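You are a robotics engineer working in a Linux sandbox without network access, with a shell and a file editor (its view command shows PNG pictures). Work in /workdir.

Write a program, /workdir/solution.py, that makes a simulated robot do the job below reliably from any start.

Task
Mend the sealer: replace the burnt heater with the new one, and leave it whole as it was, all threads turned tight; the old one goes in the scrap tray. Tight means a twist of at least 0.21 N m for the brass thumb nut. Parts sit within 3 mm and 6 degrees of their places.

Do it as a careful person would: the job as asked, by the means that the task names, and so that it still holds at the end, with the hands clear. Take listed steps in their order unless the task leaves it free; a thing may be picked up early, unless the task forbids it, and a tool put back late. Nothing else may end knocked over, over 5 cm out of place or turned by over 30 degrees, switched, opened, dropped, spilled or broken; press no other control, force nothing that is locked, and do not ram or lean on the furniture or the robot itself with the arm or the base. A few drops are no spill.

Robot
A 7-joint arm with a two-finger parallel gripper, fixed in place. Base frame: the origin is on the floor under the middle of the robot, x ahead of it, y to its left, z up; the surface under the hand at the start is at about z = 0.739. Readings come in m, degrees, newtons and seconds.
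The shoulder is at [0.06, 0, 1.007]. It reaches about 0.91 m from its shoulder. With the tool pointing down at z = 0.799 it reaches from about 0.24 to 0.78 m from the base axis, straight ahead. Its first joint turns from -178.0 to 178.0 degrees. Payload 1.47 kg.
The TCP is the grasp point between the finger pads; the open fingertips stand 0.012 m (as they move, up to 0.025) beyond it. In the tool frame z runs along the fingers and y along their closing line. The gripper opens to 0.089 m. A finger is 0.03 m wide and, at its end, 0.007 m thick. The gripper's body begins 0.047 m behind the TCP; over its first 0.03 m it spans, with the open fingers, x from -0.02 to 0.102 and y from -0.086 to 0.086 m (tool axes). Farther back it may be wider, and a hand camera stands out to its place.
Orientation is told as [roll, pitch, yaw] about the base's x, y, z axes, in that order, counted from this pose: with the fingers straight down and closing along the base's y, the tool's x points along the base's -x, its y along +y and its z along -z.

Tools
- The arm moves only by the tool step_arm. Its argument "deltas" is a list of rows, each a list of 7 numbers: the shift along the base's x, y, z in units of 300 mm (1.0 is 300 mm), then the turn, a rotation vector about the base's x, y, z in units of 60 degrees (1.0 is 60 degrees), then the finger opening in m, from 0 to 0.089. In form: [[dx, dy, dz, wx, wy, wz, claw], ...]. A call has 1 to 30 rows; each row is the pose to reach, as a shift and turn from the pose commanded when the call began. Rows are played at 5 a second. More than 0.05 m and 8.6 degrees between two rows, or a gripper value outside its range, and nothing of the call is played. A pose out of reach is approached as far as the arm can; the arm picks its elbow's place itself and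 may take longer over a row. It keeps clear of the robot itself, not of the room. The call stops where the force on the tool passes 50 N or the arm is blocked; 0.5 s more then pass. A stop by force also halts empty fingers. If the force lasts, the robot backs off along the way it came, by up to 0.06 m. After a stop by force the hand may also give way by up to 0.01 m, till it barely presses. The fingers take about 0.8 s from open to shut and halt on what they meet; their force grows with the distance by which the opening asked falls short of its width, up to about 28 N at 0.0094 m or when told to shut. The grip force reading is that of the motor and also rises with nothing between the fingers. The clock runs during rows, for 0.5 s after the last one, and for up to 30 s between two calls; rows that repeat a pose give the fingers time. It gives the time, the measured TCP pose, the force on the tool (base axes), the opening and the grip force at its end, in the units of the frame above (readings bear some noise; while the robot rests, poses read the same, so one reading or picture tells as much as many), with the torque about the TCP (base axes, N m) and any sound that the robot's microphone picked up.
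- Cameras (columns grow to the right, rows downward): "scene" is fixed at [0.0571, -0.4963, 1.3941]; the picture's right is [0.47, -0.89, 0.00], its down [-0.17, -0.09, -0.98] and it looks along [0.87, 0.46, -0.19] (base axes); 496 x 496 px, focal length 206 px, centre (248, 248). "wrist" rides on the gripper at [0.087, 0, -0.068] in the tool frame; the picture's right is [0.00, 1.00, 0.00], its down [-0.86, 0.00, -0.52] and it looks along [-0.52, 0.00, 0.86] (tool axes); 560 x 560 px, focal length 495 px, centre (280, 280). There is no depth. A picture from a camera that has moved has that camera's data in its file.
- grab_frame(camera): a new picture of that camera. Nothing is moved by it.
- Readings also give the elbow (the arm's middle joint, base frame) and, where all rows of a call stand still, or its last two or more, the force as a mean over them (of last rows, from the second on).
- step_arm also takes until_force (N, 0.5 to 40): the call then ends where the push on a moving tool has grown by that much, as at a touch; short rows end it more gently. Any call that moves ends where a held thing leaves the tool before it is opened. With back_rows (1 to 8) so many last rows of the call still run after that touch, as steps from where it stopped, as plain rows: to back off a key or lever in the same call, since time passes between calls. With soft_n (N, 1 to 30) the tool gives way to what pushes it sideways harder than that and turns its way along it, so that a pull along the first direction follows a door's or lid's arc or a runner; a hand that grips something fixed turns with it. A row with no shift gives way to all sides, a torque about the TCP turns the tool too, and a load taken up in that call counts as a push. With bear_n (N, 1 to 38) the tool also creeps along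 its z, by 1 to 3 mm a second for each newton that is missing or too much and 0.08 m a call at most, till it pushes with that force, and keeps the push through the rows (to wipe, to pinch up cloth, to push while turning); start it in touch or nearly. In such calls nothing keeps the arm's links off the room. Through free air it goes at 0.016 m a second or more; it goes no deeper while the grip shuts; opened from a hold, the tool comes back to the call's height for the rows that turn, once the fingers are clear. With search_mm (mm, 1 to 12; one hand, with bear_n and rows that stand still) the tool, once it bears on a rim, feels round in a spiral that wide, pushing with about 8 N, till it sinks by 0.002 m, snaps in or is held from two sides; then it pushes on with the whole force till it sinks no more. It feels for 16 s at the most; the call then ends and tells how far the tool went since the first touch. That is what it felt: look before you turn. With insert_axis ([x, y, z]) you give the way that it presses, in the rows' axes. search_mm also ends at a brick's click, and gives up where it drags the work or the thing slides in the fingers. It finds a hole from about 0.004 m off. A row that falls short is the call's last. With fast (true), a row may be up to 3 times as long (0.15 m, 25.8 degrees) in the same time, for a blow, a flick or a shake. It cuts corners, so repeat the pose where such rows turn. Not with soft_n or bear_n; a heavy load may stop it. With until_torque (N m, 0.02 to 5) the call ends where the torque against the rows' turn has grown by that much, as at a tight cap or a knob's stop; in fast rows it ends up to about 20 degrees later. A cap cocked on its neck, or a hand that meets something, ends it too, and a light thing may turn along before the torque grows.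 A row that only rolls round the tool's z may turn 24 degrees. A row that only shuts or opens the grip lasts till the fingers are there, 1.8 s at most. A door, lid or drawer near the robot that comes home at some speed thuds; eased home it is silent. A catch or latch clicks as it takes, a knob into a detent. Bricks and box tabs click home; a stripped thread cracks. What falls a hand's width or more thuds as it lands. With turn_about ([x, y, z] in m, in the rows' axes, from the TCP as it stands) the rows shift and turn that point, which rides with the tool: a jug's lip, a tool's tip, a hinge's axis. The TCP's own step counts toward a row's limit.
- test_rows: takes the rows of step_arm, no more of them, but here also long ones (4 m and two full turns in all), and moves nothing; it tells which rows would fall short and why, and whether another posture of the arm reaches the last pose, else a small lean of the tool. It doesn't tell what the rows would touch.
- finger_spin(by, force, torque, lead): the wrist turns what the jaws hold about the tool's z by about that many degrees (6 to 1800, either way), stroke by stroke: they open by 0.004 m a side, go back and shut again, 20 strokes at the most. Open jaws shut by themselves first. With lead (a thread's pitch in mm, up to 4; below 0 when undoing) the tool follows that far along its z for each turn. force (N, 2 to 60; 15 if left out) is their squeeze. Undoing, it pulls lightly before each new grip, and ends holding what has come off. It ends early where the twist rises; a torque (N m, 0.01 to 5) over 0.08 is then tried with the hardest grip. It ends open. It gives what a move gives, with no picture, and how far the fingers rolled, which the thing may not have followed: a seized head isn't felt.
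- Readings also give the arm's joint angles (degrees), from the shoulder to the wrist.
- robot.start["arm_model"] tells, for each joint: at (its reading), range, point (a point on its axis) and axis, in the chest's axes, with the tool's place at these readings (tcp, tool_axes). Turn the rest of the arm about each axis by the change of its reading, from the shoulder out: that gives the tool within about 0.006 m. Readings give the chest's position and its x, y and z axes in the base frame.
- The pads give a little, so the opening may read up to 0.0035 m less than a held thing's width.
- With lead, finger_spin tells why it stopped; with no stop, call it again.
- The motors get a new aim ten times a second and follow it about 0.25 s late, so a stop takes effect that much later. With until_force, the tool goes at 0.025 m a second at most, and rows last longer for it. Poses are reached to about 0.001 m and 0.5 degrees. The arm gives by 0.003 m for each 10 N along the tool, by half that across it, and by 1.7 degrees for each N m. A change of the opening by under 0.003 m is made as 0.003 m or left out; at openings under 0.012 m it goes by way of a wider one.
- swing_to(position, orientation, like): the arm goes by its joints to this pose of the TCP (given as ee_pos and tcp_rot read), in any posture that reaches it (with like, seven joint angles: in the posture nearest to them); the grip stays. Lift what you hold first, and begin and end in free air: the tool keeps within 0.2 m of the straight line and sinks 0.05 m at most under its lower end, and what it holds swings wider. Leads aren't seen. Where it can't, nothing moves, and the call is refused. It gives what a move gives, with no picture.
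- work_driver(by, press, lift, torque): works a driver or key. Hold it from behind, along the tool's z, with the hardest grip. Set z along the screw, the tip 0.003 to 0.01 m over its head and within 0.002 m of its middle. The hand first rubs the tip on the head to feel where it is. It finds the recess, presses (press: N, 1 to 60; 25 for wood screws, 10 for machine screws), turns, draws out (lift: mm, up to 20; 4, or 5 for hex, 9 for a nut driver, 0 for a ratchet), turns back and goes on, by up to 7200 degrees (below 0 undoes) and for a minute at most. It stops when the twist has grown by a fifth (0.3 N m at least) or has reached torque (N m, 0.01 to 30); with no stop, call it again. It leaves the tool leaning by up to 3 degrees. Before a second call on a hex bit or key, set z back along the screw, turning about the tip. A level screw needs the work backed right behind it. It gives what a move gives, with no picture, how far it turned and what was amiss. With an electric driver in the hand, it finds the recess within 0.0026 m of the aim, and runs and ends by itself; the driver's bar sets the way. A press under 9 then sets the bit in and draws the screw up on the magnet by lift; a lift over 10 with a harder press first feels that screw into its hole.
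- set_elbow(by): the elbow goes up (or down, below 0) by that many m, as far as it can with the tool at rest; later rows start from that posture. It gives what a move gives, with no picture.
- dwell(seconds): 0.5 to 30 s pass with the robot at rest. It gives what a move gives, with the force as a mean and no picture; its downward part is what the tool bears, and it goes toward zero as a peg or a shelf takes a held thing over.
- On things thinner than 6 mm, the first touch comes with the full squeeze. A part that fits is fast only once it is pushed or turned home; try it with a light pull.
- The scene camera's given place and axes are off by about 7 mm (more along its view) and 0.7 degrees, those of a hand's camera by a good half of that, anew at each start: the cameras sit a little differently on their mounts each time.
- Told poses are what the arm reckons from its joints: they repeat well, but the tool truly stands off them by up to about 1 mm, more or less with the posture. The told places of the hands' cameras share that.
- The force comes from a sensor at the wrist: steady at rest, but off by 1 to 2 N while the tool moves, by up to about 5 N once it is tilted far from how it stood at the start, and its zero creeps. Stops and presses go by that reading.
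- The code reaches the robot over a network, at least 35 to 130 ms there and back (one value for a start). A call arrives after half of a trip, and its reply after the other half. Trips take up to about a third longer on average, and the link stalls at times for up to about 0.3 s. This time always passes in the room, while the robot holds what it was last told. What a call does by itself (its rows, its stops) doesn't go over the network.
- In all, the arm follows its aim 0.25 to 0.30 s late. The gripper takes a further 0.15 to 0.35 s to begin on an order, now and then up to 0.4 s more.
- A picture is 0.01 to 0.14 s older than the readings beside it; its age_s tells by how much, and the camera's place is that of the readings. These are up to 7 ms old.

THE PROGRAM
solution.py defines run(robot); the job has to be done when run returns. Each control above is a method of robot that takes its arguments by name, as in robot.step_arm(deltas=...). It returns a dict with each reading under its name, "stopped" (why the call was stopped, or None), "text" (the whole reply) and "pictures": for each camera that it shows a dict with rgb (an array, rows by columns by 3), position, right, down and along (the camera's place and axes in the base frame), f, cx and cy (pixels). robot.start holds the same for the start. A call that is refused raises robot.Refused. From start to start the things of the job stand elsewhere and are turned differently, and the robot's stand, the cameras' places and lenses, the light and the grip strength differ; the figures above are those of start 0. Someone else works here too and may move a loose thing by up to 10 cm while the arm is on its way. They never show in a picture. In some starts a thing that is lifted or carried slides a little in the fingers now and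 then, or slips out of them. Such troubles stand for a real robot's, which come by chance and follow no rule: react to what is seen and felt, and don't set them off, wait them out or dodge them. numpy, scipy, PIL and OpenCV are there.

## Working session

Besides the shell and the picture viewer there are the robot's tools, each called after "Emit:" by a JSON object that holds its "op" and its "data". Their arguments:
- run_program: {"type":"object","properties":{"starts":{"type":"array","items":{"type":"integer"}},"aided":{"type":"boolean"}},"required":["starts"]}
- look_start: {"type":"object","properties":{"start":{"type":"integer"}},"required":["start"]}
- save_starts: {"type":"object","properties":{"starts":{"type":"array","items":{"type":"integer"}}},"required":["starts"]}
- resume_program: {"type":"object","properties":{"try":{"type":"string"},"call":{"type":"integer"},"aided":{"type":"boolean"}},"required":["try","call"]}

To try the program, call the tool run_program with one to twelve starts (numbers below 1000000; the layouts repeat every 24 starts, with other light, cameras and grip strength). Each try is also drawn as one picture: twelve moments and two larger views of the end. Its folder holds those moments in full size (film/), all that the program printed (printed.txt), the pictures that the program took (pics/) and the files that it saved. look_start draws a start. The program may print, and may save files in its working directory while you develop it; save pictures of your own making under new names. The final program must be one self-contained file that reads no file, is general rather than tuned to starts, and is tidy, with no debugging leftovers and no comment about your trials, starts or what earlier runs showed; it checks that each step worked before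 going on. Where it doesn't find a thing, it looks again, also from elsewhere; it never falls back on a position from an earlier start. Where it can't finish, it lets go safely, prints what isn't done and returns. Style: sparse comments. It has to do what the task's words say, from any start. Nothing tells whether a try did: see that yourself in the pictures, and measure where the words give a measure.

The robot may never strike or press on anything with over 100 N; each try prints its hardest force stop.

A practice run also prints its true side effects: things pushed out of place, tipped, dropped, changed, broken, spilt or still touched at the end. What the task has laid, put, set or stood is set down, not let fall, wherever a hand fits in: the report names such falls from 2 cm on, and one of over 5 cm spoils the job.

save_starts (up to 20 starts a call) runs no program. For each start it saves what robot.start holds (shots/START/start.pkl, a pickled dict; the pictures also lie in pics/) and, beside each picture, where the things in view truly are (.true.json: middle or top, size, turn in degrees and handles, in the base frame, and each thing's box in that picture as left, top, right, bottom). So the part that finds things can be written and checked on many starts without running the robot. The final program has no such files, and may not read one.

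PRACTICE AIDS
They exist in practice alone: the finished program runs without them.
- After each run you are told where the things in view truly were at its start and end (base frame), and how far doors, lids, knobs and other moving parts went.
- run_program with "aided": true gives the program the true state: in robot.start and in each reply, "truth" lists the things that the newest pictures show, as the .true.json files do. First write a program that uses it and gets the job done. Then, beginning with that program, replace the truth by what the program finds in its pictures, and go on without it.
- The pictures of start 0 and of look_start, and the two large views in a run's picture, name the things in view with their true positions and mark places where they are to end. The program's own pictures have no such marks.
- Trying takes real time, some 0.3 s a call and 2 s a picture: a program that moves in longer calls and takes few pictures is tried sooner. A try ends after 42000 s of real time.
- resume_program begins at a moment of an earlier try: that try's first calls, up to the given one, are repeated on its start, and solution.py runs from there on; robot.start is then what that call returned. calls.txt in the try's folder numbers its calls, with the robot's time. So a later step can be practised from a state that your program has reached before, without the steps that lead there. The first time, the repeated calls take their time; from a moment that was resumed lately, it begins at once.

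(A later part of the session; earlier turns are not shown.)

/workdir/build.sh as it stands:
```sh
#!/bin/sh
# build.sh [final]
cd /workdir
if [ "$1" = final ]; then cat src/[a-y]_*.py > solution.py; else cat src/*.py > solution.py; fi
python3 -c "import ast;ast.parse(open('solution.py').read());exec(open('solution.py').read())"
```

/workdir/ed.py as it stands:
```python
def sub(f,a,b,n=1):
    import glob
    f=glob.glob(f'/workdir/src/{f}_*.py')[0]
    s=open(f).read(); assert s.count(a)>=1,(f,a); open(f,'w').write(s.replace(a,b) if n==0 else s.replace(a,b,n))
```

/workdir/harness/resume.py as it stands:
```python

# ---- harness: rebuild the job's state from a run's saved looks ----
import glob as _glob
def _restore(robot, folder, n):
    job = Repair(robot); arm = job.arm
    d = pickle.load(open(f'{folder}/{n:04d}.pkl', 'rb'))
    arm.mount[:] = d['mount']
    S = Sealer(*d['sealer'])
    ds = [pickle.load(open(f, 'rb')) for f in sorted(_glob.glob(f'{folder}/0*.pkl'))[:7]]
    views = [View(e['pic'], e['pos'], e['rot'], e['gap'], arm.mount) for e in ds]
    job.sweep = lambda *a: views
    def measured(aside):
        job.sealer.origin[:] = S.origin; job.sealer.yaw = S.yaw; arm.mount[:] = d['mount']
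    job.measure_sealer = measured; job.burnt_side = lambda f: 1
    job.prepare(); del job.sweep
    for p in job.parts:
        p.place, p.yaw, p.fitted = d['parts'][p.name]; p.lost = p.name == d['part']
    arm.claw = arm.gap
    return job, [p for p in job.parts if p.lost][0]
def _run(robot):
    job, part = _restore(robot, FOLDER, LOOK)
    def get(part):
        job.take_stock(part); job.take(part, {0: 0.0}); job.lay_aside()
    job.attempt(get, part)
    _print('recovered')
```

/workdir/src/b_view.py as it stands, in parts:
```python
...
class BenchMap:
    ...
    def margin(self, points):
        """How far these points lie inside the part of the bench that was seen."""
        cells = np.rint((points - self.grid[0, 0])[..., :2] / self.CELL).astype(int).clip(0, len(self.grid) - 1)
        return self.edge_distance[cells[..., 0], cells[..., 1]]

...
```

```bash
cd /workdir && grep -n -B14 -m1 "push_over" runs/016_start12/log.txt | cut -c1-170; echo; grep -n -B12 -m1 "push_over" runs/017_start12/log.txt | cut -c1-170; ls runs/016_start12 | head -20; ls runs/017_start12 | head; head -3 runs/017_start12/calls.txt | cut -c1-150
```

```text
5-   FIND 0.84 [ 104.  -246.3   70.1] y85.3 | 0.28 [  98.  -299.4   66.1] y80.7
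6-1 t649 get.take_stock.find_again.locate.search.look_at.go_over p20.0,-171.0,213.3 r-0.1,4.9,155.2 F0.2,0.2,-0.1 T-0.04,0.03,-0.01 g88.7 q6,0,-31,120,0,55,-0  
7-2 LOOK get.take_stock.find_again.locate.search.look_at bridge
8-   FIND 0.56 [-22.    7.   -1.9] y85.2 | 0.50 [-27.   -6.2  -2.3] y85.2
9-3 t654 get.take.pick_up.go_over p39.3,-247.3,86.4 r0.1,0.0,85.3 F0.2,0.3,0.0 T-0.04,0.04,0.01 g88.7 q0,2,-26,140,1,38,68  
10-4 LOOK get.take.pick_up.sight bridge
11-   FIND 0.32 [  1.7 -20.3  -0. ] y85.3 | 0.32 [-12.5 -20.4  -0. ] y85.3
12-5 t656 back_off p39.3,-247.3,86.5 r0.1,0.0,85.3 F0.3,0.2,0.0 T-0.05,0.03,0.01 g88.7 q0,2,-26,140,1,38,68  
13-6 t658 back_off p39.6,-247.8,178.0 r0.1,0.0,85.3 F0.3,0.1,-0.3 T-0.05,0.01,0.00 g88.7 q-0,-10,-25,134,-5,55,72  
14-PRINT Trying again: the bridge is not where it was
15-7 t661 get.take_stock.find_again.locate.search.look_at.go_over p17.3,-190.3,213.0 r0.0,4.8,153.6 F0.4,0.1,-0.1 T-0.06,0.02,-0.02 g88.7 q4,-3,-29,123,-2,55,2  
16-8 LOOK get.take_stock.find_again.locate.search.look_at bridge
17-   FIND 0.57 [-4.9 -2.8 -0.4] y85.1 | 0.46 [-29.4 -63.6  -2.5] y85.2
18-   FIND 0.93 [-13.2  -1.4  -1.1] y85.2 | 0.43 [-115.8    9.    -9.7] y85.1
19:9 t667 get.take_stock.find_again.locate.lay_out.push_over.feel_down.go_over p40.1,-276.1,94.6 r-0.1,-0.1,85.0 F0.2,0.3,-0.2 T-0.04,0.04,0.00 g88.7 q0,-5,-28,146,-4,39,

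7-2 LOOK get.take_stock.find_again.locate.search.look_at bridge
8-   FIND 0.57 [-22.5   6.   -1.9] y85.1 | 0.49 [-26.7  -5.8  -2.3] y85.1
9-3 t655 get.take.pick_up.go_over p40.9,-247.7,86.0 r-0.1,-0.1,85.1 F0.2,0.3,0.1 T-0.03,0.05,-0.01 g88.7 q0,1,-26,141,1,38,68  
10-4 LOOK get.take.pick_up.sight bridge
11-   FIND 0.33 [-12.3 -20.6   0.1] y85.2 | 0.32 [ -1.1 -20.6   0. ] y85.3
12-5 t656 back_off p41.0,-247.8,86.1 r-0.2,-0.1,85.1 F0.2,0.3,0.1 T-0.03,0.04,-0.01 g88.7 q0,1,-26,141,1,38,68  
13-6 t659 back_off p40.9,-247.5,177.5 r-0.2,-0.1,85.1 F0.2,0.1,0.0 T-0.03,0.02,0.00 g88.7 q-0,-10,-25,134,-5,54,73  
14-PRINT Trying again: the bridge is not where it was
15-7 t662 get.take_stock.find_again.locate.search.look_at.go_over p18.0,-190.8,213.0 r-0.1,5.2,153.9 F0.3,0.1,0.0 T-0.04,0.01,-0.01 g88.7 q7,-4,-32,124,-2,54,2  
16-8 LOOK get.take_stock.find_again.locate.search.look_at bridge
17-   FIND 0.59 [-5.4 -2.1 -0.5] y85.1 | 0.45 [-29.2 -64.4  -2.5] y85.2
18-   FIND 0.93 [-13.6  -1.1  -1.2] y85.2 | 0.43 [-114.7   14.1  -10.5] y85.1
19:9 t668 get.take_stock.find_again.locate.lay_out.push_over.feel_down.go_over p40.2,-276.0,82.5 r-0.1,-0.1,85.1 F0.3,0.5,-0.1 T-0.06,0.07,0.00 g88.7 q1,-3,-29,146,-2,36,
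0002.pkl
0004.pkl
0008.pkl
0014.pkl
0016.pkl
0020.pkl
0026.pkl
0028.pkl
0032.pkl
0038.pkl
0040.pkl
0044.pkl
0050.pkl
0052.pkl
0057.pkl
0064.pkl
0066.pkl
calls.txt
film
film.png
0002.pkl
0004.pkl
0008.pkl
0014.pkl
0016.pkl
0020.pkl
0023.pkl
calls.txt
film
film.png
1 3.7 s swing_to
2 6.4 s swing_to
3 8.1 s step_arm
```

```bash
cd /workdir && wc -l runs/017_start12/calls.txt; grep -n -E " (64[0-9]|65[0-9]|66[0-3])\.[0-9] s" runs/017_start12/calls.txt | head -20; ls -d runs/*_start12; tail -n +19 runs/017_start12/log.txt | cut -c1-150; for d in runs/01[0-5]_start12; do echo $d; grep -n "LOOK.*bridge" $d/log.txt | tail -12 | cut -c1-120; done
```

```text
389 runs/017_start12/calls.txt
363:363 649.6 s step_arm
364:364 649.7 s grab_frame
365:365 655.3 s step_arm
366:366 655.4 s grab_frame
367:367 656.5 s step_arm
368:368 658.6 s step_arm
369:369 662.0 s step_arm
370:370 662.1 s grab_frame
runs/012_start12
runs/015_start12
runs/016_start12
runs/017_start12
9 t668 get.take_stock.find_again.locate.lay_out.push_over.feel_down.go_over p40.2,-276.0,82.5 r-0.1,-0.1,85.1 F0.3,0.5,-0.1 T-0.06,0.07,0.00 g88.7 q1,
10 t672 get.take_stock.find_again.locate.lay_out.push_over.feel_down p40.6,-275.9,32.3 r-0.1,-0.1,85.1 F0.2,0.3,0.0 T-0.03,0.04,0.01 g88.7 q1,6,-27,14
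11 t675 get.take_stock.find_again.locate.lay_out.push_over p40.1,-306.3,32.1 r-0.1,-0.1,85.1 F0.3,0.3,0.0 T-0.05,0.04,-0.01 g88.7 q-0,2,-29,153,2,25,6
12 t676 get.take_stock.find_again.locate.lay_out.push_over.travel p40.0,-306.4,82.4 r-0.2,0.0,85.1 F0.3,0.3,-0.4 T-0.05,0.05,0.00 g88.7 q-2,-9,-29,152
13 t680 get.take_stock.find_again.locate.locate.search.look_at.go_over p18.3,-189.1,213.4 r0.0,4.9,153.8 F0.6,-0.0,-0.1 T-0.08,0.00,-0.01 g88.7 q9,-4,
14 LOOK get.take_stock.find_again.locate.locate.search.look_at bridge
   FIND 0.93 [-21.4   5.7  -1.8] y85.1 | 0.63 [-46.  -57.8  -3.9] y85.1
15 t686 get.take.pick_up.go_over p40.1,-264.0,85.8 r0.1,0.0,85.2 F0.4,0.1,-0.1 T-0.05,0.03,0.00 g88.7 q4,-1,-31,144,-1,38,69  
16 LOOK get.take.pick_up.sight bridge
   FIND 0.80 [-0.4  0.6  0. ] y85.2 | 0.27 [  2.6 -27.8  -0. ] y85.2
17 t688 get.take.pick_up.reach_down.travel p40.9,-264.4,50.7 r0.2,-0.1,85.3 F0.2,0.2,0.0 T-0.04,0.02,0.00 g43.9 q4,5,-30,145,5,31,64  
18 t690 get.take.pick_up.reach_down p40.3,-264.6,25.7 r0.3,-0.1,85.2 F0.4,0.1,-0.1 T-0.07,0.02,0.00 g43.9 q3,10,-28,145,10,27,60  
19 t692 get.take.pick_up.close_on.jaws p40.4,-264.9,25.8 r0.2,-0.1,85.2 F0.6,-0.5,0.4 T-0.10,0.03,0.00 g28.1 q3,10,-28,145,10,27,60  
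20 LOOK get.take.pick_up.sight bridge
   FIND 0.49 [-0.5  0.9  0. ] y85.2
21 t693 get.take.pick_up.travel p41.4,-264.6,56.3 r0.2,-0.1,85.3 F0.2,0.1,-1.9 T-0.03,0.02,0.00 g28.1 q4,4,-30,145,4,32,65  
22 t696 get.lay_aside.set_down.go_over p40.3,-220.6,65.2 r0.0,0.0,85.2 F0.2,0.3,-1.6 T-0.03,0.05,-0.01 g28.1 q4,9,-28,136,8,36,64  
23 LOOK get.lay_aside.set_down.has_slid bridge true-held bridge [ 0.3 -0.4 -0.8] yaw -95.0 tilt 180
   FIND 0.48 [0.4 0.  0. ] y85.2
24 t698 get.lay_aside.set_down p40.1,-220.6,30.4 r0.0,0.0,85.2 F0.4,0.2,-1.7 T-0.05,0.02,0.00 g28.1 q2,15,-26,137,13,30,60  
25 t700 get.lay_aside.set_down p39.9,-220.1,26.0 r0.0,0.0,85.2 F0.4,-0.3,0.1 T-0.22,0.06,-0.03 g28.1 q2,16,-26,136,14,30,60  stopped in row 8: the for
26 t702 get.lay_aside.set_down.let_go.jaws p40.0,-220.1,26.0 r0.1,0.0,85.2 F0.2,0.1,-0.1 T-0.03,0.02,-0.01 g43.6 q2,16,-26,136,14,30,60  
27 t703 get.lay_aside.set_down.travel p39.7,-219.9,76.0 r0.0,0.0,85.2 F0.2,0.1,0.0 T-0.03,0.02,0.00 g43.6 q4,8,-29,136,6,38,65  
runs/012_start12
runs/015_start12
461:412 LOOK get.find_again.locate.search.sweep bridge
464:415 LOOK get.find_again.locate.search.sweep bridge
467:418 LOOK get.find_again.locate.search.sweep bridge
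478:422 LOOK get.find_again.locate.search.sweep bridge
481:425 LOOK get.find_again.locate.search.sweep bridge
484:428 LOOK get.find_again.locate.search.sweep bridge
487:431 LOOK get.find_again.locate.search.sweep bridge
490:434 LOOK get.find_again.locate.search.sweep bridge
493:437 LOOK get.find_again.locate.search.sweep bridge
496:440 LOOK get.find_again.locate.search.sweep bridge
508:444 LOOK get.find_again.locate.search.look_at bridge
511:446 LOOK get.take.pick_up.sight bridge
```

```bash
cd /workdir && ls runs/015_start12 | grep -E "^03[5-7]"; ./build.sh; cat harness/resume.py >> solution.py; echo "FOLDER='/workdir/runs/015_start12'; LOOK=364" >> solution.py
```

```text
0350.pkl
0354.pkl
0363.pkl
0365.pkl
0369.pkl
0372.pkl
0374.pkl
0378.pkl
```

Emit:
{"op": "resume_program", "data": {"try": "015_start12", "call": 362}}

```text
start 12: the program ran to its end; ended at 640 s after 0 calls; force stops 0; side effects: none; picture: runs/042_start12/film.png
truly, at the start (base frame, m): insulating washer middle [0.672, -0.204, 0.789], turned -95.0 degrees; insulating washer middle [0.667, -0.273, 0.789], turned -95.0 degrees; heater middle [0.54, -0.283, 0.755], turned 129.0 degrees; heater middle [0.667, -0.273, 0.805], turned -95.0 degrees; knurled fin wheel middle [0.672, -0.204, 0.83], turned -95.0 degrees; knurled fin wheel middle [0.667, -0.273, 0.83], turned -95.0 degrees; bronze wheel collar middle [0.672, -0.204, 0.849], turned -95.0 degrees; bronze wheel collar middle [0.667, -0.273, 0.849], turned -95.0 degrees; bearing bridge middle [0.669, -0.239, 0.861], turned -95.0 degrees; brass thumb nut middle [0.678, -0.139, 0.874], turned -95.0 degrees; brass thumb nut middle [0.661, -0.338, 0.874], turned -95.0 degrees; burnt heater middle [0.672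, -0.204, 0.805], turned -95.0 degrees; scrap tray top [0.888, 0.104, 0.748], turned -95.0 degrees
truly, at the end (base frame, m): insulating washer middle [0.673, -0.204, 0.789], turned -95.0 degrees; insulating washer middle [0.667, -0.273, 0.789], turned -95.0 degrees; heater middle [0.54, -0.283, 0.755], turned 129.0 degrees; heater middle [0.667, -0.273, 0.805], turned -95.0 degrees; knurled fin wheel middle [0.491, 0.037, 0.758], turned -94.0 degrees; knurled fin wheel middle [0.667, -0.273, 0.83], turned -95.0 degrees; bronze wheel collar middle [0.61, 0.007, 0.75], turned -95.0 degrees; bronze wheel collar middle [0.667, -0.273, 0.849], turned -95.0 degrees; bearing bridge middle [0.427, -0.178, 0.758], turned -95.0 degrees; brass thumb nut middle [0.563, -0.07, 0.752], turned 114.0 degrees; brass thumb nut middle [0.537, -0.389, 0.752], turned 131.0 degrees; burnt heater middle [0.676, 0.082, 0.755], turned -82.0 degrees
= pickle.load(open(f'{folder}/{n:04d}.pkl', 'rb'))
                    ~~~~^^^^^^^^^^^^^^^^^^^^^^^^^^^^^^^
Fil
```

```bash
cd /workdir && ./build.sh; cat harness/resume.py >> solution.py; echo "FOLDER='/workdir/runs/015_start12'; LOOK=363" >> solution.py
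```

```text
(no output)
```

Emit:
{"op": "resume_program", "data": {"try": "015_start12", "call": 362}}

```text
start 12: the program ran to its end; ended at 712 s after 28 calls; force stops 0; side effects: none; picture: runs/043_start12/film.png
truly, at the start (base frame, m): insulating washer middle [0.672, -0.204, 0.789], turned -95.0 degrees; insulating washer middle [0.667, -0.273, 0.789], turned -95.0 degrees; heater middle [0.54, -0.283, 0.755], turned 129.0 degrees; heater middle [0.667, -0.273, 0.805], turned -95.0 degrees; knurled fin wheel middle [0.672, -0.204, 0.83], turned -95.0 degrees; knurled fin wheel middle [0.667, -0.273, 0.83], turned -95.0 degrees; bronze wheel collar middle [0.672, -0.204, 0.849], turned -95.0 degrees; bronze wheel collar middle [0.667, -0.273, 0.849], turned -95.0 degrees; bearing bridge middle [0.669, -0.239, 0.861], turned -95.0 degrees; brass thumb nut middle [0.678, -0.139, 0.874], turned -95.0 degrees; brass thumb nut middle [0.661, -0.338, 0.874], turned -95.0 degrees; burnt heater middle [0.672, -0.204, 0.805], turned -95.0 degrees; scrap tray top [0.888, 0.104, 0.748], turned -95.0 degrees
truly, at the end (base frame, m): insulating washer middle [0.673, -0.204, 0.789], turned -95.0 degrees; insulating washer middle [0.667, -0.273, 0.789], turned -95.0 degrees; heater middle [0.54, -0.283, 0.755], turned 129.0 degrees; heater middle [0.667, -0.273, 0.805], turned -95.0 degrees; knurled fin wheel middle [0.491, 0.037, 0.758], turned -94.0 degrees; knurled fin wheel middle [0.667, -0.273, 0.83], turned -95.0 degrees; bronze wheel collar middle [0.667, -0.273, 0.849], turned -95.0 degrees; bearing bridge middle [0.452, -0.18, 0.749], turned -95.0 degrees; brass thumb nut middle [0.563, -0.07, 0.752], turned 114.0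 degrees; brass thumb nut middle [0.537, -0.389, 0.752], turned 131.0 degrees
Trying again: the bridge is not where it was
recovered
```

```bash
cd /workdir && cut -c1-160 runs/043_start12/log.txt | grep -v "^   FIND 0.[12]" | head -50
```

```text
   FIND 0.82 [-126.3  194.1  -85.2] y0.0
   FIND 0.88 [-96.7 -32.  -64.8] y0.0
   FIND 0.87 [130.8  98.4  88.4] y85.1 | 0.22 [-96.8 293.6 -64.8] y85.4
   FIND 0.84 [ 104.  -246.3   70.1] y85.3 | 0.28 [  98.  -299.4   66.1] y80.7
1 t650 get.take_stock.find_again.locate.search.look_at.go_over p20.6,-170.3,213.3 r-0.1,4.9,155.2 F0.3,0.1,0.0 T-0.04,0.00,-0.01 g88.7 q6,0,-30,120,0,55,-0  
2 LOOK get.take_stock.find_again.locate.search.look_at bridge
   FIND 0.53 [-22.6   8.5  -2. ] y85.2 | 0.49 [-27.9  -5.8  -2.4] y85.2
3 t656 get.take.pick_up.go_over p38.6,-248.0,86.2 r0.0,0.0,85.2 F0.3,0.4,0.2 T-0.06,0.07,0.00 g88.7 q0,2,-26,141,1,38,68  
4 LOOK get.take.pick_up.sight bridge
   FIND 0.34 [  1.8 -20.5   0. ] y85.3 | 0.33 [-19.5 -20.5   0. ] y85.2
5 t658 back_off p38.8,-248.0,86.4 r0.0,0.0,85.2 F0.3,0.4,0.1 T-0.05,0.05,0.00 g88.7 q0,2,-26,141,1,38,68  
6 t660 back_off p39.1,-247.6,178.3 r0.0,0.0,85.2 F0.2,0.2,-0.1 T-0.04,0.03,0.00 g88.7 q-0,-10,-25,134,-5,55,72  
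PRINT Trying again: the bridge is not where it was
7 t663 get.take_stock.find_again.locate.search.look_at.go_over p16.3,-191.3,213.1 r0.0,5.0,153.7 F0.3,0.1,0.1 T-0.04,0.02,-0.02 g88.7 q3,-4,-29,124,-2,55,2  
8 LOOK get.take_stock.find_again.locate.search.look_at bridge
   FIND 0.60 [-4.6 -2.9 -0.4] y85.1 | 0.46 [-29.7 -66.8  -2.6] y85.3
   FIND 0.93 [-13.1  -3.1  -1.1] y85.2 | 0.43 [-115.6    7.4  -10.1] y85.1
9 t672 get.take_stock.find_again.locate.lay_out.drag.feel_down.go_over p40.1,-246.2,97.8 r0.1,0.0,29.9 F0.2,0.2,0.1 T-0.04,0.04,0.01 g0.0 q-0,0,-26,140,0,40,124
10 t676 get.take_stock.find_again.locate.lay_out.drag.feel_down p40.1,-245.9,52.5 r0.0,0.0,30.0 F0.3,0.5,0.2 T-0.05,0.06,0.00 g0.0 q-1,7,-25,141,6,32,120  stopp
11 t677 get.take_stock.find_again.locate.lay_out.drag.feel_down.travel p40.3,-246.2,54.8 r0.0,0.0,30.0 F0.4,0.4,-0.1 T-0.06,0.05,-0.01 g0.0 q-1,7,-25,141,5,33,1
12 t683 get.take_stock.find_again.locate.lay_out.drag p39.9,-293.6,34.5 r-0.3,-0.4,30.1 F1.3,2.4,5.4 T0.02,-0.09,0.00 g0.0 q-2,3,-26,151,3,26,118  
13 t684 get.take_stock.find_again.locate.lay_out.drag.travel p40.9,-296.7,81.8 r0.0,-0.1,30.0 F0.4,-0.0,-0.1 T-0.06,0.00,0.00 g0.0 q-3,-7,-26,150,-5,36,125  
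14 t690 get.take_stock.find_again.locate.locate.search.look_at.go_over p18.6,-191.4,210.5 r0.5,5.4,154.0 F0.2,0.2,-0.2 T-0.02,0.03,-0.01 g88.4 q8,-4,-33,124,-4,
15 LOOK get.take_stock.find_again.locate.locate.search.look_at bridge
   FIND 0.90 [-26.5   5.9  -2.5] y84.7 | 0.63 [-50.7 -58.3  -5.3] y84.7
16 t696 get.take.pick_up.go_over p39.3,-271.2,82.8 r0.2,0.3,84.6 F0.2,0.5,0.0 T-0.04,0.07,-0.01 g88.4 q4,-2,-32,145,-2,37,70  
17 LOOK get.take.pick_up.sight bridge
   FIND 0.79 [-0.5  0.5 -0. ] y84.8 | 0.25 [-32.1  28.2  -0.1] y84.8
18 t698 get.take.pick_up.reach_down.travel p40.0,-271.4,48.5 r0.3,0.2,84.6 F0.5,0.2,-0.2 T-0.07,0.04,0.01 g43.6 q4,4,-31,146,4,30,66  
19 t700 get.take.pick_up.reach_down p39.8,-271.0,24.1 r0.2,0.2,84.6 F0.3,-0.5,2.4 T-0.03,-0.04,0.00 g43.6 q3,9,-29,146,10,26,61  
20 t701 get.take.pick_up.close_on.jaws p39.6,-269.9,25.7 r0.1,0.2,84.5 F-0.6,-0.2,5.3 T0.17,-0.07,0.06 g28.1 q3,9,-29,146,9,26,61  
21 LOOK get.take.pick_up.sight bridge
   FIND 0.49 [-0.1  1.4  0. ] y84.8
22 t703 get.take.pick_up.travel p40.0,-271.3,53.4 r0.4,0.4,84.6 F0.2,0.2,-1.8 T-0.02,0.03,0.00 g28.1 q4,3,-31,146,2,32,67  
23 t705 get.lay_aside.set_down.go_over p40.8,-222.9,62.4 r0.3,0.3,84.9 F0.3,0.1,-1.7 T-0.05,0.02,-0.01 g28.1 q5,10,-29,136,7,36,65  
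24 LOOK get.lay_aside.set_down.has_slid bridge
   FIND 0.48 [-0.1 -0.4 -0. ] y85.2
25 t708 get.lay_aside.set_down p40.5,-222.2,27.4 r0.3,0.3,84.9 F0.4,0.3,-1.5 T-0.06,0.05,0.01 g28.1 q3,16,-27,137,13,30,61  
26 t709 get.lay_aside.set_down p40.6,-222.0,25.5 r0.3,0.3,84.9 F0.5,-0.3,0.2 T-0.03,0.00,0.01 g28.1 q3,16,-26,137,13,30,61  stopped in row 5: the force on the t
27 t711 get.lay_aside.set_down.let_go.jaws p40.6,-222.0,25.5 r0.3,0.3,84.9 F0.4,0.2,0.0 T-0.06,0.03,0.00 g43.6 q3,16,-26,137,13,30,61  
28 t712 get.lay_aside.set_down.travel p40.3,-220.2,76.3 r0.2,0.3,84.9 F0.0,0.6,-0.1 T-0.01,0.08,0.00 g43.6 q5,8,-30,136,6,38,66  
```

```bash
cd /workdir && python3 - <<'E'
from ed import sub
sub('f','''            return min(cKDTree(obstacles).query(body)[0].min(), self.bench.margin(body).min())
''','''            reach = 0.3 - abs(np.hypot(*(bar.place + shift)[:2]) - 0.53)
            return min(cKDTree(obstacles).query(body)[0].min(), self.bench.margin(body).min(), reach / 2)
''')
E
./build.sh
```

```text
(no output)
```

Emit:
{"op": "run_program", "data": {"starts": [155,156,157,158,159,160,161,162,163,164,165,166]}}

```text
start 155: the program ran to its end; ended at 959 s after 522 calls; force stops 0; side effects: none; picture: runs/044_start155/film.png
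truly, at the start (base frame, m): insulating washer middle [0.551, 0.387, 0.786], turned -42.0 degrees; insulating washer middle [0.602, 0.341, 0.786], turned -42.0 degrees; heater middle [0.537, 0.222, 0.752], turned 35.0 degrees; heater middle [0.602, 0.341, 0.802], turned -42.0 degrees; knurled fin wheel middle [0.551, 0.387, 0.827], turned -42.0 degrees; knurled fin wheel middle [0.602, 0.341, 0.827], turned -42.0 degrees; bronze wheel collar middle [0.551, 0.387, 0.846], turned -42.0 degrees; bronze wheel collar middle [0.602, 0.341, 0.846], turned -42.0 degrees; bearing bridge middle [0.577, 0.364, 0.858], turned -42.0 degrees; brass thumb nut middle [0.503, 0.431, 0.871], turned -42.0 degrees; brass thumb nut middle [0.651, 0.297, 0.871], turned -42.0 degrees; burnt heater middle [0.551, 0.387, 0.802], turned -42.0 degrees; scrap tray top [0.36, 0.497, 0.745], turned -100.0 degrees; scrap tray middle [0.36, 0.497, 0.756], turned -100.0 degrees
truly, at the end (base frame, m): knurled fin wheel middle [0.551, 0.387, 0.827], turned -42.0 degrees; knurled fin wheel middle [0.602, 0.341, 0.827], turned -42.0 degrees; bearing bridge middle [0.577, 0.364, 0.858], turned -42.0 degrees; brass thumb nut middle [0.503, 0.431, 0.871], turned -25.0 degrees; brass thumb nut middle [0.651, 0.297, 0.871], turned -19.0 degrees; burnt heater middle [0.361, 0.497, 0.756], turned -40.0 degrees; scrap tray top [0.36, 0.497, 0.745], turned -100.0 degrees
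Trying again: a move was stopped (stopped in row 8: the held thing left the tool; the commanded pose is now th
Trying again: a move was stopped (stopped in row 3: the held thing left the tool; the commanded pose is now th
The sealer is mended.

start 156: the program ran to its end; ended at 1381 s after 931 calls; force stops 0; side effects: none; picture: runs/044_start156/film.png
truly, at the start (base frame, m): insulating washer middle [0.672, -0.204, 0.788], turned -95.0 degrees; insulating washer middle [0.667, -0.273, 0.788], turned -95.0 degrees; heater middle [0.54, -0.283, 0.754], turned 129.0 degrees; heater middle [0.667, -0.273, 0.804], turned -95.0 degrees; knurled fin wheel middle [0.672, -0.204, 0.829], turned -95.0 degrees; knurled fin wheel middle [0.667, -0.273, 0.829], turned -95.0 degrees; bronze wheel collar middle [0.672, -0.204, 0.848], turned -95.0 degrees; bronze wheel collar middle [0.667, -0.273, 0.848], turned -95.0 degrees; bearing bridge middle [0.669, -0.239, 0.86], turned -95.0 degrees; brass thumb nut middle [0.678, -0.139, 0.873], turned -95.0 degrees; brass thumb nut middle [0.661, -0.338, 0.873], turned -95.0 degrees; burnt heater middle [0.672, -0.204, 0.804], turned -95.0 degrees; scrap tray top [0.888, 0.104, 0.747], turned -95.0 degrees
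truly, at the end (base frame, m): 
Trying again: a move was stopped (stopped in row 14: the held thing left the tool; the commanded pose is now t
Trying again: the wheel was not found
Trying again: the wheel is not where it was
Trying again: the wheel was not found
Trying again: the wheel was not found
Trying again: the wheel was not found
Trying again: the wheel was not found
Trying again: the wheel was not found
Trying again: the wheel is not where it was
Stopped because the wheel was not found.
Not done: fit the wheel; fit the collar; fit the bridge; screw on the left thumb nut; screw on the right thumb

start 157: the program ran to its end; ended at 957 s after 515 calls; force stops 0; side effects: none; picture: runs/044_start157/film.png
truly, at the start (base frame, m): insulating washer middle [0.516, -0.467, 0.787], turned -133.0 degrees; insulating washer middle [0.469, -0.517, 0.787], turned -133.0 degrees; heater middle [0.552, -0.607, 0.753], turned -42.0 degrees; heater middle [0.469, -0.517, 0.803], turned -133.0 degrees; knurled fin wheel middle [0.516, -0.467, 0.828], turned -133.0 degrees; knurled fin wheel middle [0.469, -0.517, 0.828], turned -133.0 degrees; bronze wheel collar middle [0.516, -0.467, 0.847], turned -133.0 degrees; bronze wheel collar middle [0.469, -0.517, 0.847], turned -133.0 degrees; bearing bridge middle [0.492, -0.492, 0.859], turned -133.0 degrees; brass thumb nut middle [0.561, -0.42, 0.872], turned -133.0 degrees; brass thumb nut middle [0.424, -0.565, 0.872], turned -133.0 degrees; burnt heater middle [0.516, -0.467, 0.803], turned -133.0 degrees; scrap tray top [0.669, -0.256, 0.746], turned -33.0 degrees
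truly, at the end (base frame, m): knurled fin wheel middle [0.516, -0.467, 0.828], turned -133.0 degrees; knurled fin wheel middle [0.469, -0.517, 0.828], turned -133.0 degrees; bearing bridge middle [0.493, -0.492, 0.859], turned -134.0 degrees; brass thumb nut middle [0.561, -0.42, 0.872], turned -142.0 degrees; brass thumb nut middle [0.424, -0.565, 0.872], turned -134.0 degrees; burnt heater middle [0.667, -0.26, 0.757], turned -133.0 degrees; scrap tray top [0.669, -0.256, 0.746], turned -33.0 degrees
The sealer is mended.

start 158: the program ran to its end; ended at 1309 s after 663 calls; force stops 0; side effects: none; picture: runs/044_start158/film.png
truly, at the start (base frame, m): insulating washer middle [0.419, 0.59, 0.794], turned -10.0 degrees; insulating washer middle [0.487, 0.578, 0.794], turned -10.0 degrees; heater middle [0.45, 0.448, 0.76], turned 143.0 degrees; heater middle [0.486, 0.578, 0.81], turned -10.0 degrees; knurled fin wheel middle [0.419, 0.59, 0.835], turned -10.0 degrees; knurled fin wheel middle [0.487, 0.578, 0.835], turned -10.0 degrees; bearing bridge middle [0.453, 0.584, 0.866], turned -10.0 degrees; brass thumb nut middle [0.354, 0.602, 0.879], turned -10.0 degrees; brass thumb nut middle [0.551, 0.567, 0.879], turned -10.0 degrees; burnt heater middle [0.419, 0.59, 0.81], turned -10.0 degrees; scrap tray top [0.186, 0.593, 0.753], turned 128.0 degrees
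truly, at the end (base frame, m): knurled fin wheel middle [0.419, 0.59, 0.835], turned -10.0 degrees; knurled fin wheel middle [0.487, 0.578, 0.835], turned -10.0 degrees; bearing bridge middle [0.452, 0.584, 0.866], turned -10.0 degrees; brass thumb nut middle [0.354, 0.602, 0.879], turned 11.0 degrees; brass thumb nut middle [0.551, 0.567, 0.879], turned -72.0 degrees; burnt heater middle [0.187, 0.593, 0.764], turned 8.0 degrees; scrap tray top [0.186, 0.593, 0.753], turned 128.0 degrees; scrap tray middle [0.186, 0.593, 0.764], turned 128.0 degrees
Trying again: a move was stopped (the arm fell short)
Trying again: the left thumb nut left no room for the fingers
The sealer is mended.

start 159: the program ran to its end; ended at 1006 s after 542 calls; force stops 0; side effects: none; picture: runs/044_start159/film.png
truly, at the start (base frame, m): insulating washer middle [0.524, 0.448, 0.783], turned -33.0 degrees; insulating washer middle [0.582, 0.411, 0.783], turned -33.0 degrees; heater middle [0.434, 0.369, 0.749], turned -116.0 degrees; heater middle [0.582, 0.411, 0.799], turned -33.0 degrees; knurled fin wheel middle [0.524, 0.448, 0.823], turned -33.0 degrees; knurled fin wheel middle [0.582, 0.411, 0.823], turned -33.0 degrees; bronze wheel collar middle [0.524, 0.448, 0.843], turned -33.0 degrees; bearing bridge middle [0.553, 0.43, 0.855], turned -33.0 degrees; brass thumb nut middle [0.468, 0.483, 0.867], turned -33.0 degrees; brass thumb nut middle [0.637, 0.376, 0.867], turned -33.0 degrees; burnt heater middle [0.523, 0.448, 0.799], turned -33.0 degrees; scrap tray top [0.355, 0.613, 0.742], turned -125.0 degrees
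truly, at the end (base frame, m): knurled fin wheel middle [0.524, 0.448, 0.823], turned -34.0 degrees; knurled fin wheel middle [0.582, 0.411, 0.823], turned -33.0 degrees; bearing bridge middle [0.553, 0.43, 0.855], turned -33.0 degrees; brass thumb nut middle [0.468, 0.483, 0.867], turned 18.0 degrees; brass thumb nut middle [0.637, 0.376, 0.867], turned -13.0 degrees; burnt heater middle [0.355, 0.612, 0.753], turned -35.0 degrees; scrap tray top [0.355, 0.613, 0.742], turned -125.0 degrees
Trying again: the new heater slid in the fingers
Trying again: a move was stopped (stopped in row 7: the held thing left the tool; the commanded pose is now th
The sealer is mended.

start 160: the program ran to its end; ended at 989 s after 531 calls; force stops 0; side effects: none; picture: runs/044_start160/film.png
truly, at the start (base frame, m): insulating washer middle [0.598, -0.359, 0.784], turned -104.0 degrees; heater middle [0.708, -0.35, 0.75], turned -10.0 degrees; knurled fin wheel middle [0.615, -0.292, 0.825], turned -104.0 degrees; knurled fin wheel middle [0.598, -0.359, 0.825], turned -104.0 degrees; bearing bridge middle [0.606, -0.325, 0.856], turned -104.0 degrees; brass thumb nut middle [0.631, -0.228, 0.869], turned -104.0 degrees; brass thumb nut middle [0.581, -0.422, 0.869], turned -104.0 degrees; scrap tray top [0.88, -0.024, 0.743], turned -104.0 degrees
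truly, at the end (base frame, m): insulating washer middle [0.598, -0.359, 0.784], turned -104.0 degrees; knurled fin wheel middle [0.615, -0.292, 0.825], turned -104.0 degrees; knurled fin wheel middle [0.598, -0.359, 0.825], turned -104.0 degrees; bearing bridge middle [0.606, -0.325, 0.856], turned -104.0 degrees; brass thumb nut middle [0.631, -0.228, 0.869], turned -82.0 degrees; brass thumb nut middle [0.581, -0.422, 0.869], turned -84.0 degrees; burnt heater middle [0.879, -0.024, 0.754], turned 0.0 degrees; scrap tray top [0.88, -0.024, 0.743], turned -104.0 degrees
Trying again: the new heater was not gripped
The sealer is mended.

start 161: the program ran to its end; ended at 1007 s after 532 calls; force stops 0; side effects: none; picture: runs/044_start161/film.png
truly, at the start (base frame, m): insulating washer middle [0.623, -0.283, 0.776], turned -93.0 degrees; insulating washer middle [0.619, -0.351, 0.776], turned -93.0 degrees; heater middle [0.448, -0.215, 0.742], turned 103.0 degrees; heater middle [0.619, -0.351, 0.792], turned -93.0 degrees; knurled fin wheel middle [0.623, -0.283, 0.816], turned -93.0 degrees; knurled fin wheel middle [0.619, -0.351, 0.816], turned -93.0 degrees; bronze wheel collar middle [0.623, -0.283, 0.836], turned -93.0 degrees; bronze wheel collar middle [0.619, -0.351, 0.836], turned -93.0 degrees; bearing bridge middle [0.621, -0.317, 0.848], turned -93.0 degrees; brass thumb nut middle [0.626, -0.217, 0.86], turned -93.0 degrees; brass thumb nut middle [0.615, -0.417, 0.86], turned -93.0 degrees; burnt heater middle [0.623, -0.282, 0.792], turned -93.0 degrees; scrap tray top [0.83, 0.032, 0.735], turned -93.0 degrees
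truly, at the end (base frame, m): insulating washer middle [0.623, -0.283, 0.776], turned -93.0 degrees; insulating washer middle [0.619, -0.351, 0.776], turned -93.0 degrees; knurled fin wheel middle [0.623, -0.283, 0.816], turned -93.0 degrees; knurled fin wheel middle [0.619, -0.351, 0.816], turned -93.0 degrees; bearing bridge middle [0.621, -0.317, 0.848], turned -93.0 degrees; brass thumb nut middle [0.626, -0.217, 0.86], turned -73.0 degrees; brass thumb nut middle [0.615, -0.417, 0.86], turned -110.0 degrees; burnt heater middle [0.831, 0.031, 0.746], turned -8.0 degrees; scrap tray top [0.83, 0.032, 0.735], turned -93.0 degrees
The sealer is mended.

start 162: the program ran to its end; ended at 991 s after 543 calls; force stops 0; side effects: none; picture: runs/044_start162/film.png
truly, at the start (base frame, m): insulating washer middle [0.662, 0.182, 0.793], turned -54.0 degrees; insulating washer middle [0.703, 0.126, 0.793], turned -54.0 degrees; heater middle [0.548, 0.123, 0.759], turned -74.0 degrees; heater middle [0.702, 0.126, 0.809], turned -54.0 degrees; knurled fin wheel middle [0.662, 0.182, 0.833], turned -54.0 degrees; knurled fin wheel middle [0.703, 0.126, 0.833], turned -54.0 degrees; bronze wheel collar middle [0.662, 0.182, 0.853], turned -54.0 degrees; bronze wheel collar middle [0.703, 0.126, 0.853], turned -54.0 degrees; bearing bridge middle [0.682, 0.154, 0.865], turned -54.0 degrees; brass thumb nut middle [0.624, 0.236, 0.877], turned -54.0 degrees; brass thumb nut middle [0.741, 0.073, 0.877], turned -54.0 degrees; burnt heater middle [0.662, 0.182, 0.809], turned -54.0 degrees; scrap tray top [0.628, 0.558, 0.752], turned -54.0 degrees
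truly, at the end (base frame, m): knurled fin wheel middle [0.662, 0.182, 0.833], turned -54.0 degrees; knurled fin wheel middle [0.703, 0.126, 0.833], turned -54.0 degrees; bearing bridge middle [0.682, 0.154, 0.865], turned -54.0 degrees; brass thumb nut middle [0.624, 0.236, 0.877], turned -34.0 degrees; brass thumb nut middle [0.741, 0.073, 0.877], turned -40.0 degrees; burnt heater middle [0.627, 0.557, 0.763], turned 55.0 degrees; scrap tray top [0.628, 0.558, 0.752], turned -54.0 degrees
Trying again: the wheel was not gripped
The sealer is mended.

start 163: the program ran to its end; ended at 1059 s after 558 calls; force stops 0; side effects: none; picture: runs/044_start163/film.png
truly, at the start (base frame, m): insulating washer middle [0.669, -0.16, 0.788], turned -82.0 degrees; insulating washer middle [0.678, -0.228, 0.788], turned -82.0 degrees; heater middle [0.498, -0.149, 0.754], turned 40.0 degrees; heater middle [0.678, -0.228, 0.804], turned -82.0 degrees; knurled fin wheel middle [0.669, -0.16, 0.829], turned -82.0 degrees; knurled fin wheel middle [0.678, -0.228, 0.829], turned -82.0 degrees; bronze wheel collar middle [0.669, -0.16, 0.848], turned -82.0 degrees; bronze wheel collar middle [0.678, -0.228, 0.848], turned -82.0 degrees; bearing bridge middle [0.673, -0.194, 0.86], turned -82.0 degrees; brass thumb nut middle [0.66, -0.095, 0.873], turned -82.0 degrees; brass thumb nut middle [0.687, -0.293, 0.873], turned -82.0 degrees; burnt heater middle [0.669, -0.16, 0.804], turned -82.0 degrees; scrap tray top [0.812, 0.188, 0.747], turned -82.0 degrees
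truly, at the end (base frame, m): knurled fin wheel middle [0.669, -0.16, 0.829], turned -83.0 degrees; knurled fin wheel middle [0.678, -0.228, 0.829], turned -82.0 degrees; bearing bridge middle [0.673, -0.194, 0.86], turned -82.0 degrees; brass thumb nut middle [0.66, -0.095, 0.873], turned -62.0 degrees; burnt heater middle [0.812, 0.19, 0.758], turned -62.0 degrees; scrap tray top [0.812, 0.188, 0.747], turned -82.0 degrees
Trying again: the collar slid in the fingers
Trying again: the left thumb nut was not gripped
The sealer is mended.

start 164: the program ran to its end; ended at 1014 s after 531 calls; force stops 0; side effects: none; picture: runs/044_start164/film.png
truly, at the start (base frame, m): insulating washer middle [0.624, 0.277, 0.784], turned -50.0 degrees; insulating washer middle [0.669, 0.224, 0.784], turned -50.0 degrees; heater middle [0.474, 0.42, 0.75], turned -54.0 degrees; heater middle [0.669, 0.224, 0.8], turned -50.0 degrees; knurled fin wheel middle [0.624, 0.277, 0.825], turned -50.0 degrees; knurled fin wheel middle [0.669, 0.224, 0.825], turned -50.0 degrees; bronze wheel collar middle [0.624, 0.277, 0.844], turned -50.0 degrees; bronze wheel collar middle [0.669, 0.224, 0.844], turned -50.0 degrees; bearing bridge middle [0.646, 0.25, 0.856], turned -50.0 degrees; brass thumb nut middle [0.581, 0.327, 0.869], turned -50.0 degrees; brass thumb nut middle [0.711, 0.174, 0.869], turned -50.0 degrees; burnt heater middle [0.624, 0.277, 0.8], turned -50.0 degrees; scrap tray top [0.557, 0.648, 0.743], turned -50.0 degrees
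truly, at the end (base frame, m): knurled fin wheel middle [0.624, 0.277, 0.825], turned -50.0 degrees; knurled fin wheel middle [0.669, 0.224, 0.825], turned -50.0 degrees; bearing bridge middle [0.646, 0.251, 0.856], turned -50.0 degrees; brass thumb nut middle [0.581, 0.327, 0.869], turned -33.0 degrees; brass thumb nut middle [0.711, 0.174, 0.869], turned -28.0 degrees; burnt heater middle [0.557, 0.647, 0.754], turned 40.0 degrees; scrap tray top [0.557, 0.648, 0.743], turned -50.0 degrees
Trying again: the new heater was not gripped
The sealer is mended.

start 165: the program ran to its end; ended at 972 s after 532 calls; force stops 0; side effects: none; picture: runs/044_start165/film.png
truly, at the start (base frame, m): insulating washer middle [0.653, 0.232, 0.777], turned -52.0 degrees; heater middle [0.567, 0.117, 0.743], turned 160.0 degrees; knurled fin wheel middle [0.653, 0.232, 0.817], turned -52.0 degrees; knurled fin wheel middle [0.696, 0.178, 0.817], turned -52.0 degrees; bearing bridge middle [0.675, 0.205, 0.849], turned -52.0 degrees; brass thumb nut middle [0.613, 0.284, 0.861], turned -52.0 degrees; brass thumb nut middle [0.737, 0.127, 0.861], turned -52.0 degrees; burnt heater middle [0.653, 0.232, 0.793], turned -52.0 degrees; scrap tray top [0.6, 0.605, 0.736], turned -52.0 degrees
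truly, at the end (base frame, m): knurled fin wheel middle [0.653, 0.232, 0.817], turned -52.0 degrees; knurled fin wheel middle [0.696, 0.178, 0.817], turned -52.0 degrees; bearing bridge middle [0.675, 0.205, 0.849], turned -51.0 degrees; brass thumb nut middle [0.613, 0.284, 0.861], turned -31.0 degrees; brass thumb nut middle [0.737, 0.127, 0.861], turned -32.0 degrees; burnt heater middle [0.593, 0.599, 0.747], turned 38.0 degrees; scrap tray top [0.6, 0.605, 0.736], turned -52.0 degrees
The sealer is mended.

start 166: the program ran to its end; ended at 1248 s after 619 calls; force stops 0; side effects: none; picture: runs/044_start166/film.png
truly, at the start (base frame, m): insulating washer middle [0.467, -0.525, 0.786], turned -122.0 degrees; insulating washer middle [0.43, -0.584, 0.786], turned -122.0 degrees; heater middle [0.326, -0.532, 0.752], turned 154.0 degrees; heater middle [0.43, -0.584, 0.802], turned -122.0 degrees; knurled fin wheel middle [0.467, -0.525, 0.826], turned -122.0 degrees; knurled fin wheel middle [0.43, -0.584, 0.826], turned -122.0 degrees; bronze wheel collar middle [0.467, -0.525, 0.846], turned -122.0 degrees; bronze wheel collar middle [0.43, -0.584, 0.846], turned -122.0 degrees; bearing bridge middle [0.448, -0.554, 0.858], turned -122.0 degrees; brass thumb nut middle [0.501, -0.469, 0.87], turned -122.0 degrees; brass thumb nut middle [0.396, -0.64, 0.87], turned -122.0 degrees; burnt heater middle [0.467, -0.525, 0.802], turned -122.0 degrees; scrap tray top [0.8, -0.348, 0.745], turned -122.0 degrees
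truly, at the end (base frame, m): knurled fin wheel middle [0.467, -0.525, 0.826], turned -122.0 degrees; knurled fin wheel middle [0.43, -0.584, 0.826], turned -122.0 degrees; bearing bridge middle [0.448, -0.555, 0.858], turned -122.0 degrees; brass thumb nut middle [0.501, -0.469, 0.87], turned -101.0 degrees; brass thumb nut middle [0.396, -0.64, 0.87], turned -57.0 degrees; burnt heater middle [0.799, -0.349, 0.756], turned -17.0 degrees; scrap tray top [0.8, -0.348, 0.745], turned -122.0 degrees
Trying again: a move was stopped (stopped in row 6: the held thing left the tool; the commanded pose is now th
Trying again: the bridge slid in the fingers
Trying again: the right thumb nut slid in the fingers
The sealer is mended.
```

```bash
cd /workdir; grep -n -m1 "left the tool" runs/044_start156/log.txt | cut -c1-20; grep -B10 -A14 -m1 "PRINT" runs/044_start156/log.txt | cut -c1-200
```

```text
348:216 t394 remove.
209 t375 remove.lay_aside.set_down.let_go.jaws p-79.8,-220.1,26.9 r-0.1,-0.1,85.2 F0.3,0.1,1.0 T-0.07,0.04,-0.02 g47.6 q-24,22,-14,125,10,34,50  
210 t376 remove.lay_aside.set_down.travel p-79.9,-220.3,76.8 r-0.1,-0.1,85.2 F0.3,0.1,0.8 T-0.07,0.03,-0.03 g47.6 q-23,16,-16,124,7,41,52  
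211 t380 remove.lift_off.hover_over_seat.go_over p34.5,-0.3,184.4 r0.0,0.0,85.6 F0.3,0.1,1.1 T-0.08,0.04,-0.02 g88.7 q-12,38,-10,71,6,72,73  
212 t382 remove.lift_off.reach_down.travel p34.5,0.3,159.2 r0.0,0.0,85.6 F0.1,0.6,1.0 T-0.05,0.11,-0.02 g52.0 q-12,39,-10,73,7,68,72  
213 t385 remove.lift_off.reach_down p34.5,0.2,110.8 r0.1,0.0,85.6 F-0.2,0.3,0.6 T0.00,0.08,-0.02 g52.0 q-12,41,-10,77,7,62,72  
214 t386 remove.lift_off.close_on.jaws p34.5,0.2,110.6 r0.0,0.0,85.6 F-0.3,0.4,0.8 T0.01,0.07,-0.02 g36.0 q-12,41,-10,77,7,62,72  
215 t390 remove.lift_off.draw_off.pull p34.5,-0.1,166.6 r0.0,0.0,85.6 F-0.4,0.2,-3.0 T0.04,0.05,-0.03 g36.0 q-12,38,-10,73,7,70,72  
216 t394 remove.lay_aside.set_down.go_over p320.6,-59.0,94.4 r-0.1,0.0,86.0 F-0.2,0.5,1.3 T0.00,0.08,-0.02 g0.0 q11,30,-3,99,2,51,101 heard: thud stopped in row 14: the held thing left the tool; the c
217 t395 back_off p320.6,-59.1,94.8 r0.0,0.0,86.0 F-0.3,0.0,1.1 T0.02,0.02,-0.02 g0.0 q11,30,-3,99,2,52,101  
218 t396 back_off p320.7,-59.6,178.3 r0.0,0.0,86.0 F-0.1,0.1,0.9 T-0.01,0.04,-0.03 g0.0 q11,24,-3,93,1,63,102  
PRINT Trying again: a move was stopped (stopped in row 14: the held thing left the tool; the commanded pose is now the measured one)
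219 t401 remove.take_stock.find_again.locate.search.look_at.go_over p316.7,-74.2,221.6 r-0.2,25.0,-171.8 F0.5,-0.3,0.9 T-0.12,0.03,-0.07 g88.7 q3,4,5,122,-0,29,0  
220 LOOK remove.take_stock.find_again.locate.search.look_at wheel
   FIND 0.46 [-55.7  -8.8 -25.9] y35.1 | 0.45 [-101.7   52.   -47.6] y57.1
221 t405 remove.take_stock.find_again.locate.search.look_at.go_over p287.5,-63.2,299.2 r0.0,29.9,-101.6 F-0.5,-0.1,0.6 T-0.02,0.02,-0.02 g88.7 q-7,14,1,92,31,73,-93  
222 LOOK remove.take_stock.find_again.locate.search.look_at wheel
   FIND 0.49 [-12.3 -51.9  -7.1] y33.3 | 0.45 [-77.7 -82.5 -44.7] y53.8
223 t411 remove.take_stock.find_again.locate.search.look_at.go_over p348.2,-77.5,299.5 r0.1,30.0,118.5 F0.5,0.4,1.5 T0.01,0.13,-0.07 g88.7 q12,15,12,91,-34,75,95  
224 LOOK remove.take_stock.find_again.locate.search.look_at wheel
   FIND 0.44 [  4.9 119.7   3. ] y61.4 | 0.42 [-29.6  47.  -17. ] y33.7
225 t416 remove.take_stock.find_again.locate.search.sweep.go_over p327.8,-147.5,504.4 r-0.1,19.9,-168.5 F-0.1,-0.3,1.1 T-0.02,0.02,-0.02 g88.7 q2,-5,8,82,1,83,-1  
226 t418 remove.take_stock.find_again.locate.search.sweep.swing p748.9,-387.1,524.4 r0.0,33.9,-118.0 F-0.3,-0.5,0.6 T-0.05,-0.02,-0.06 g88.7 q59,7,4,73,-1,66,0  
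227 t419 remove.take_stock.find_again.locate.search.sweep p748.8,-387.0,524.4 r0.0,33.9,-118.1 F-0.2,-0.5,0.5 T-0.05,-0.03,-0.06 g88.7 q59,7,4,73,-1,66,0  
228 LOOK remove.take_stock.find_again.locate.search.sweep wheel
229 t421 remove.take_stock.find_again.locate.search.sweep.swing p602.5,-180.1,524.7 r0.0,33.9,-142.1 F0.2,-0.3,1.0 T-0.11,0.04,-0.06 g88.7 q44,7,-7,73,1,66,-0  
```

View /workdir/runs/044_start156/film.png

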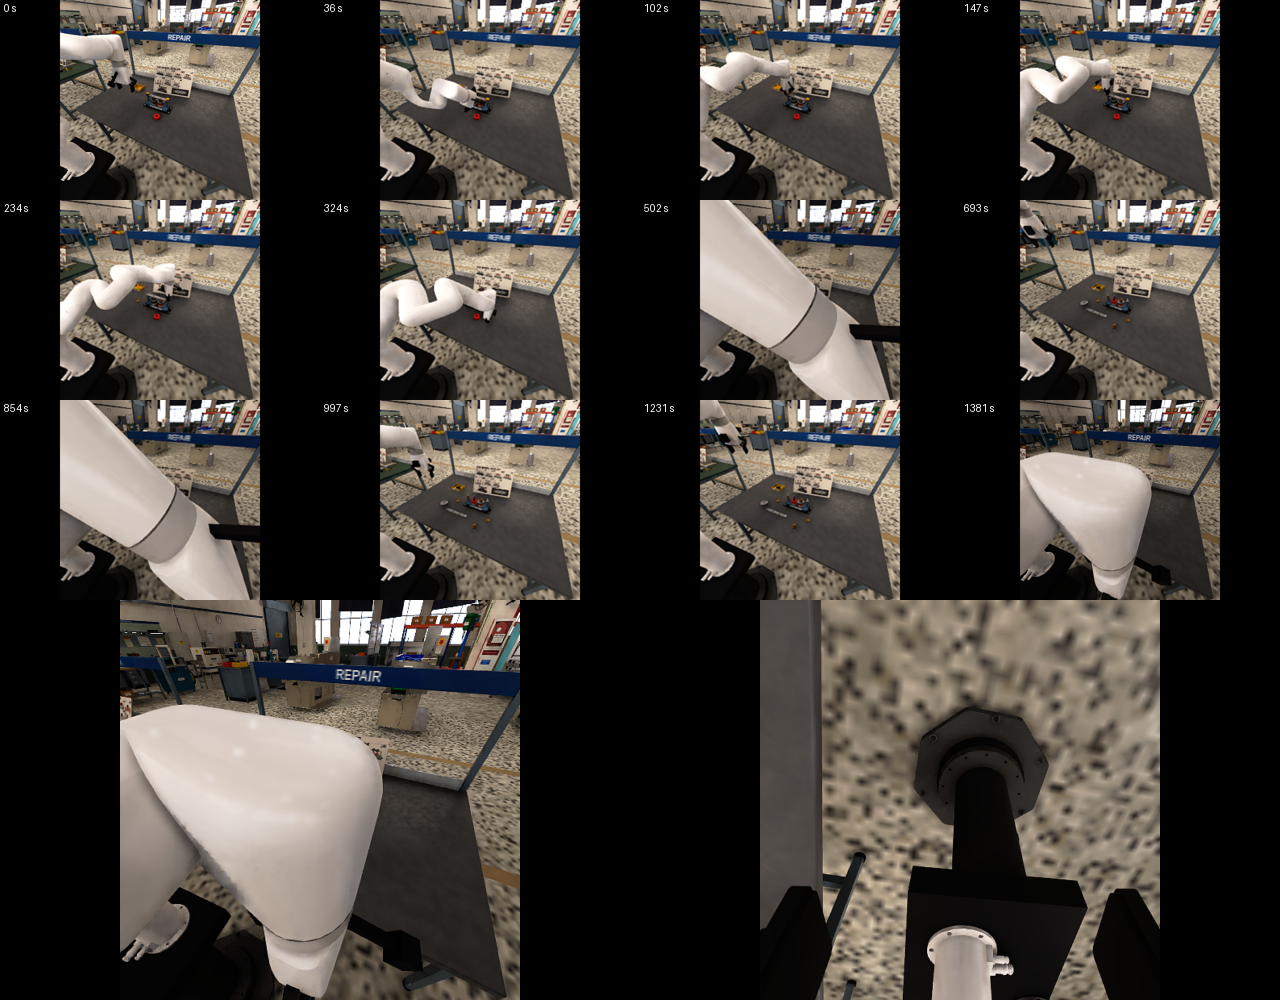

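```bash
cd /workdir && cat pm.py | head -30; python3 pm.py 3 0.9 044s156/220 044s156/222 044s156/224
```

```text
import sys,pickle,numpy as np
from PIL import Image,ImageDraw
cols,scale=int(sys.argv[1]),float(sys.argv[2])
names=sys.argv[3:]
w=int(560*scale)
W=Image.new('RGB',(w*cols,w*((len(names)+cols-1)//cols)))
for i,n in enumerate(names):
    r,k=n.split('/')
    d=pickle.load(open(f'runs/{r.replace("s","_start")}/{int(k):04d}.pkl','rb'))
    m=Image.fromarray(np.asarray(d['pic']['rgb'])).rotate(180).resize((w,w),Image.LANCZOS)
    ImageDraw.Draw(m).text((4,w-14),n,fill=(0,255,0))
    W.paste(m,((i%cols)*w,(i//cols)*w))
W.save('pics/m1.png')
```

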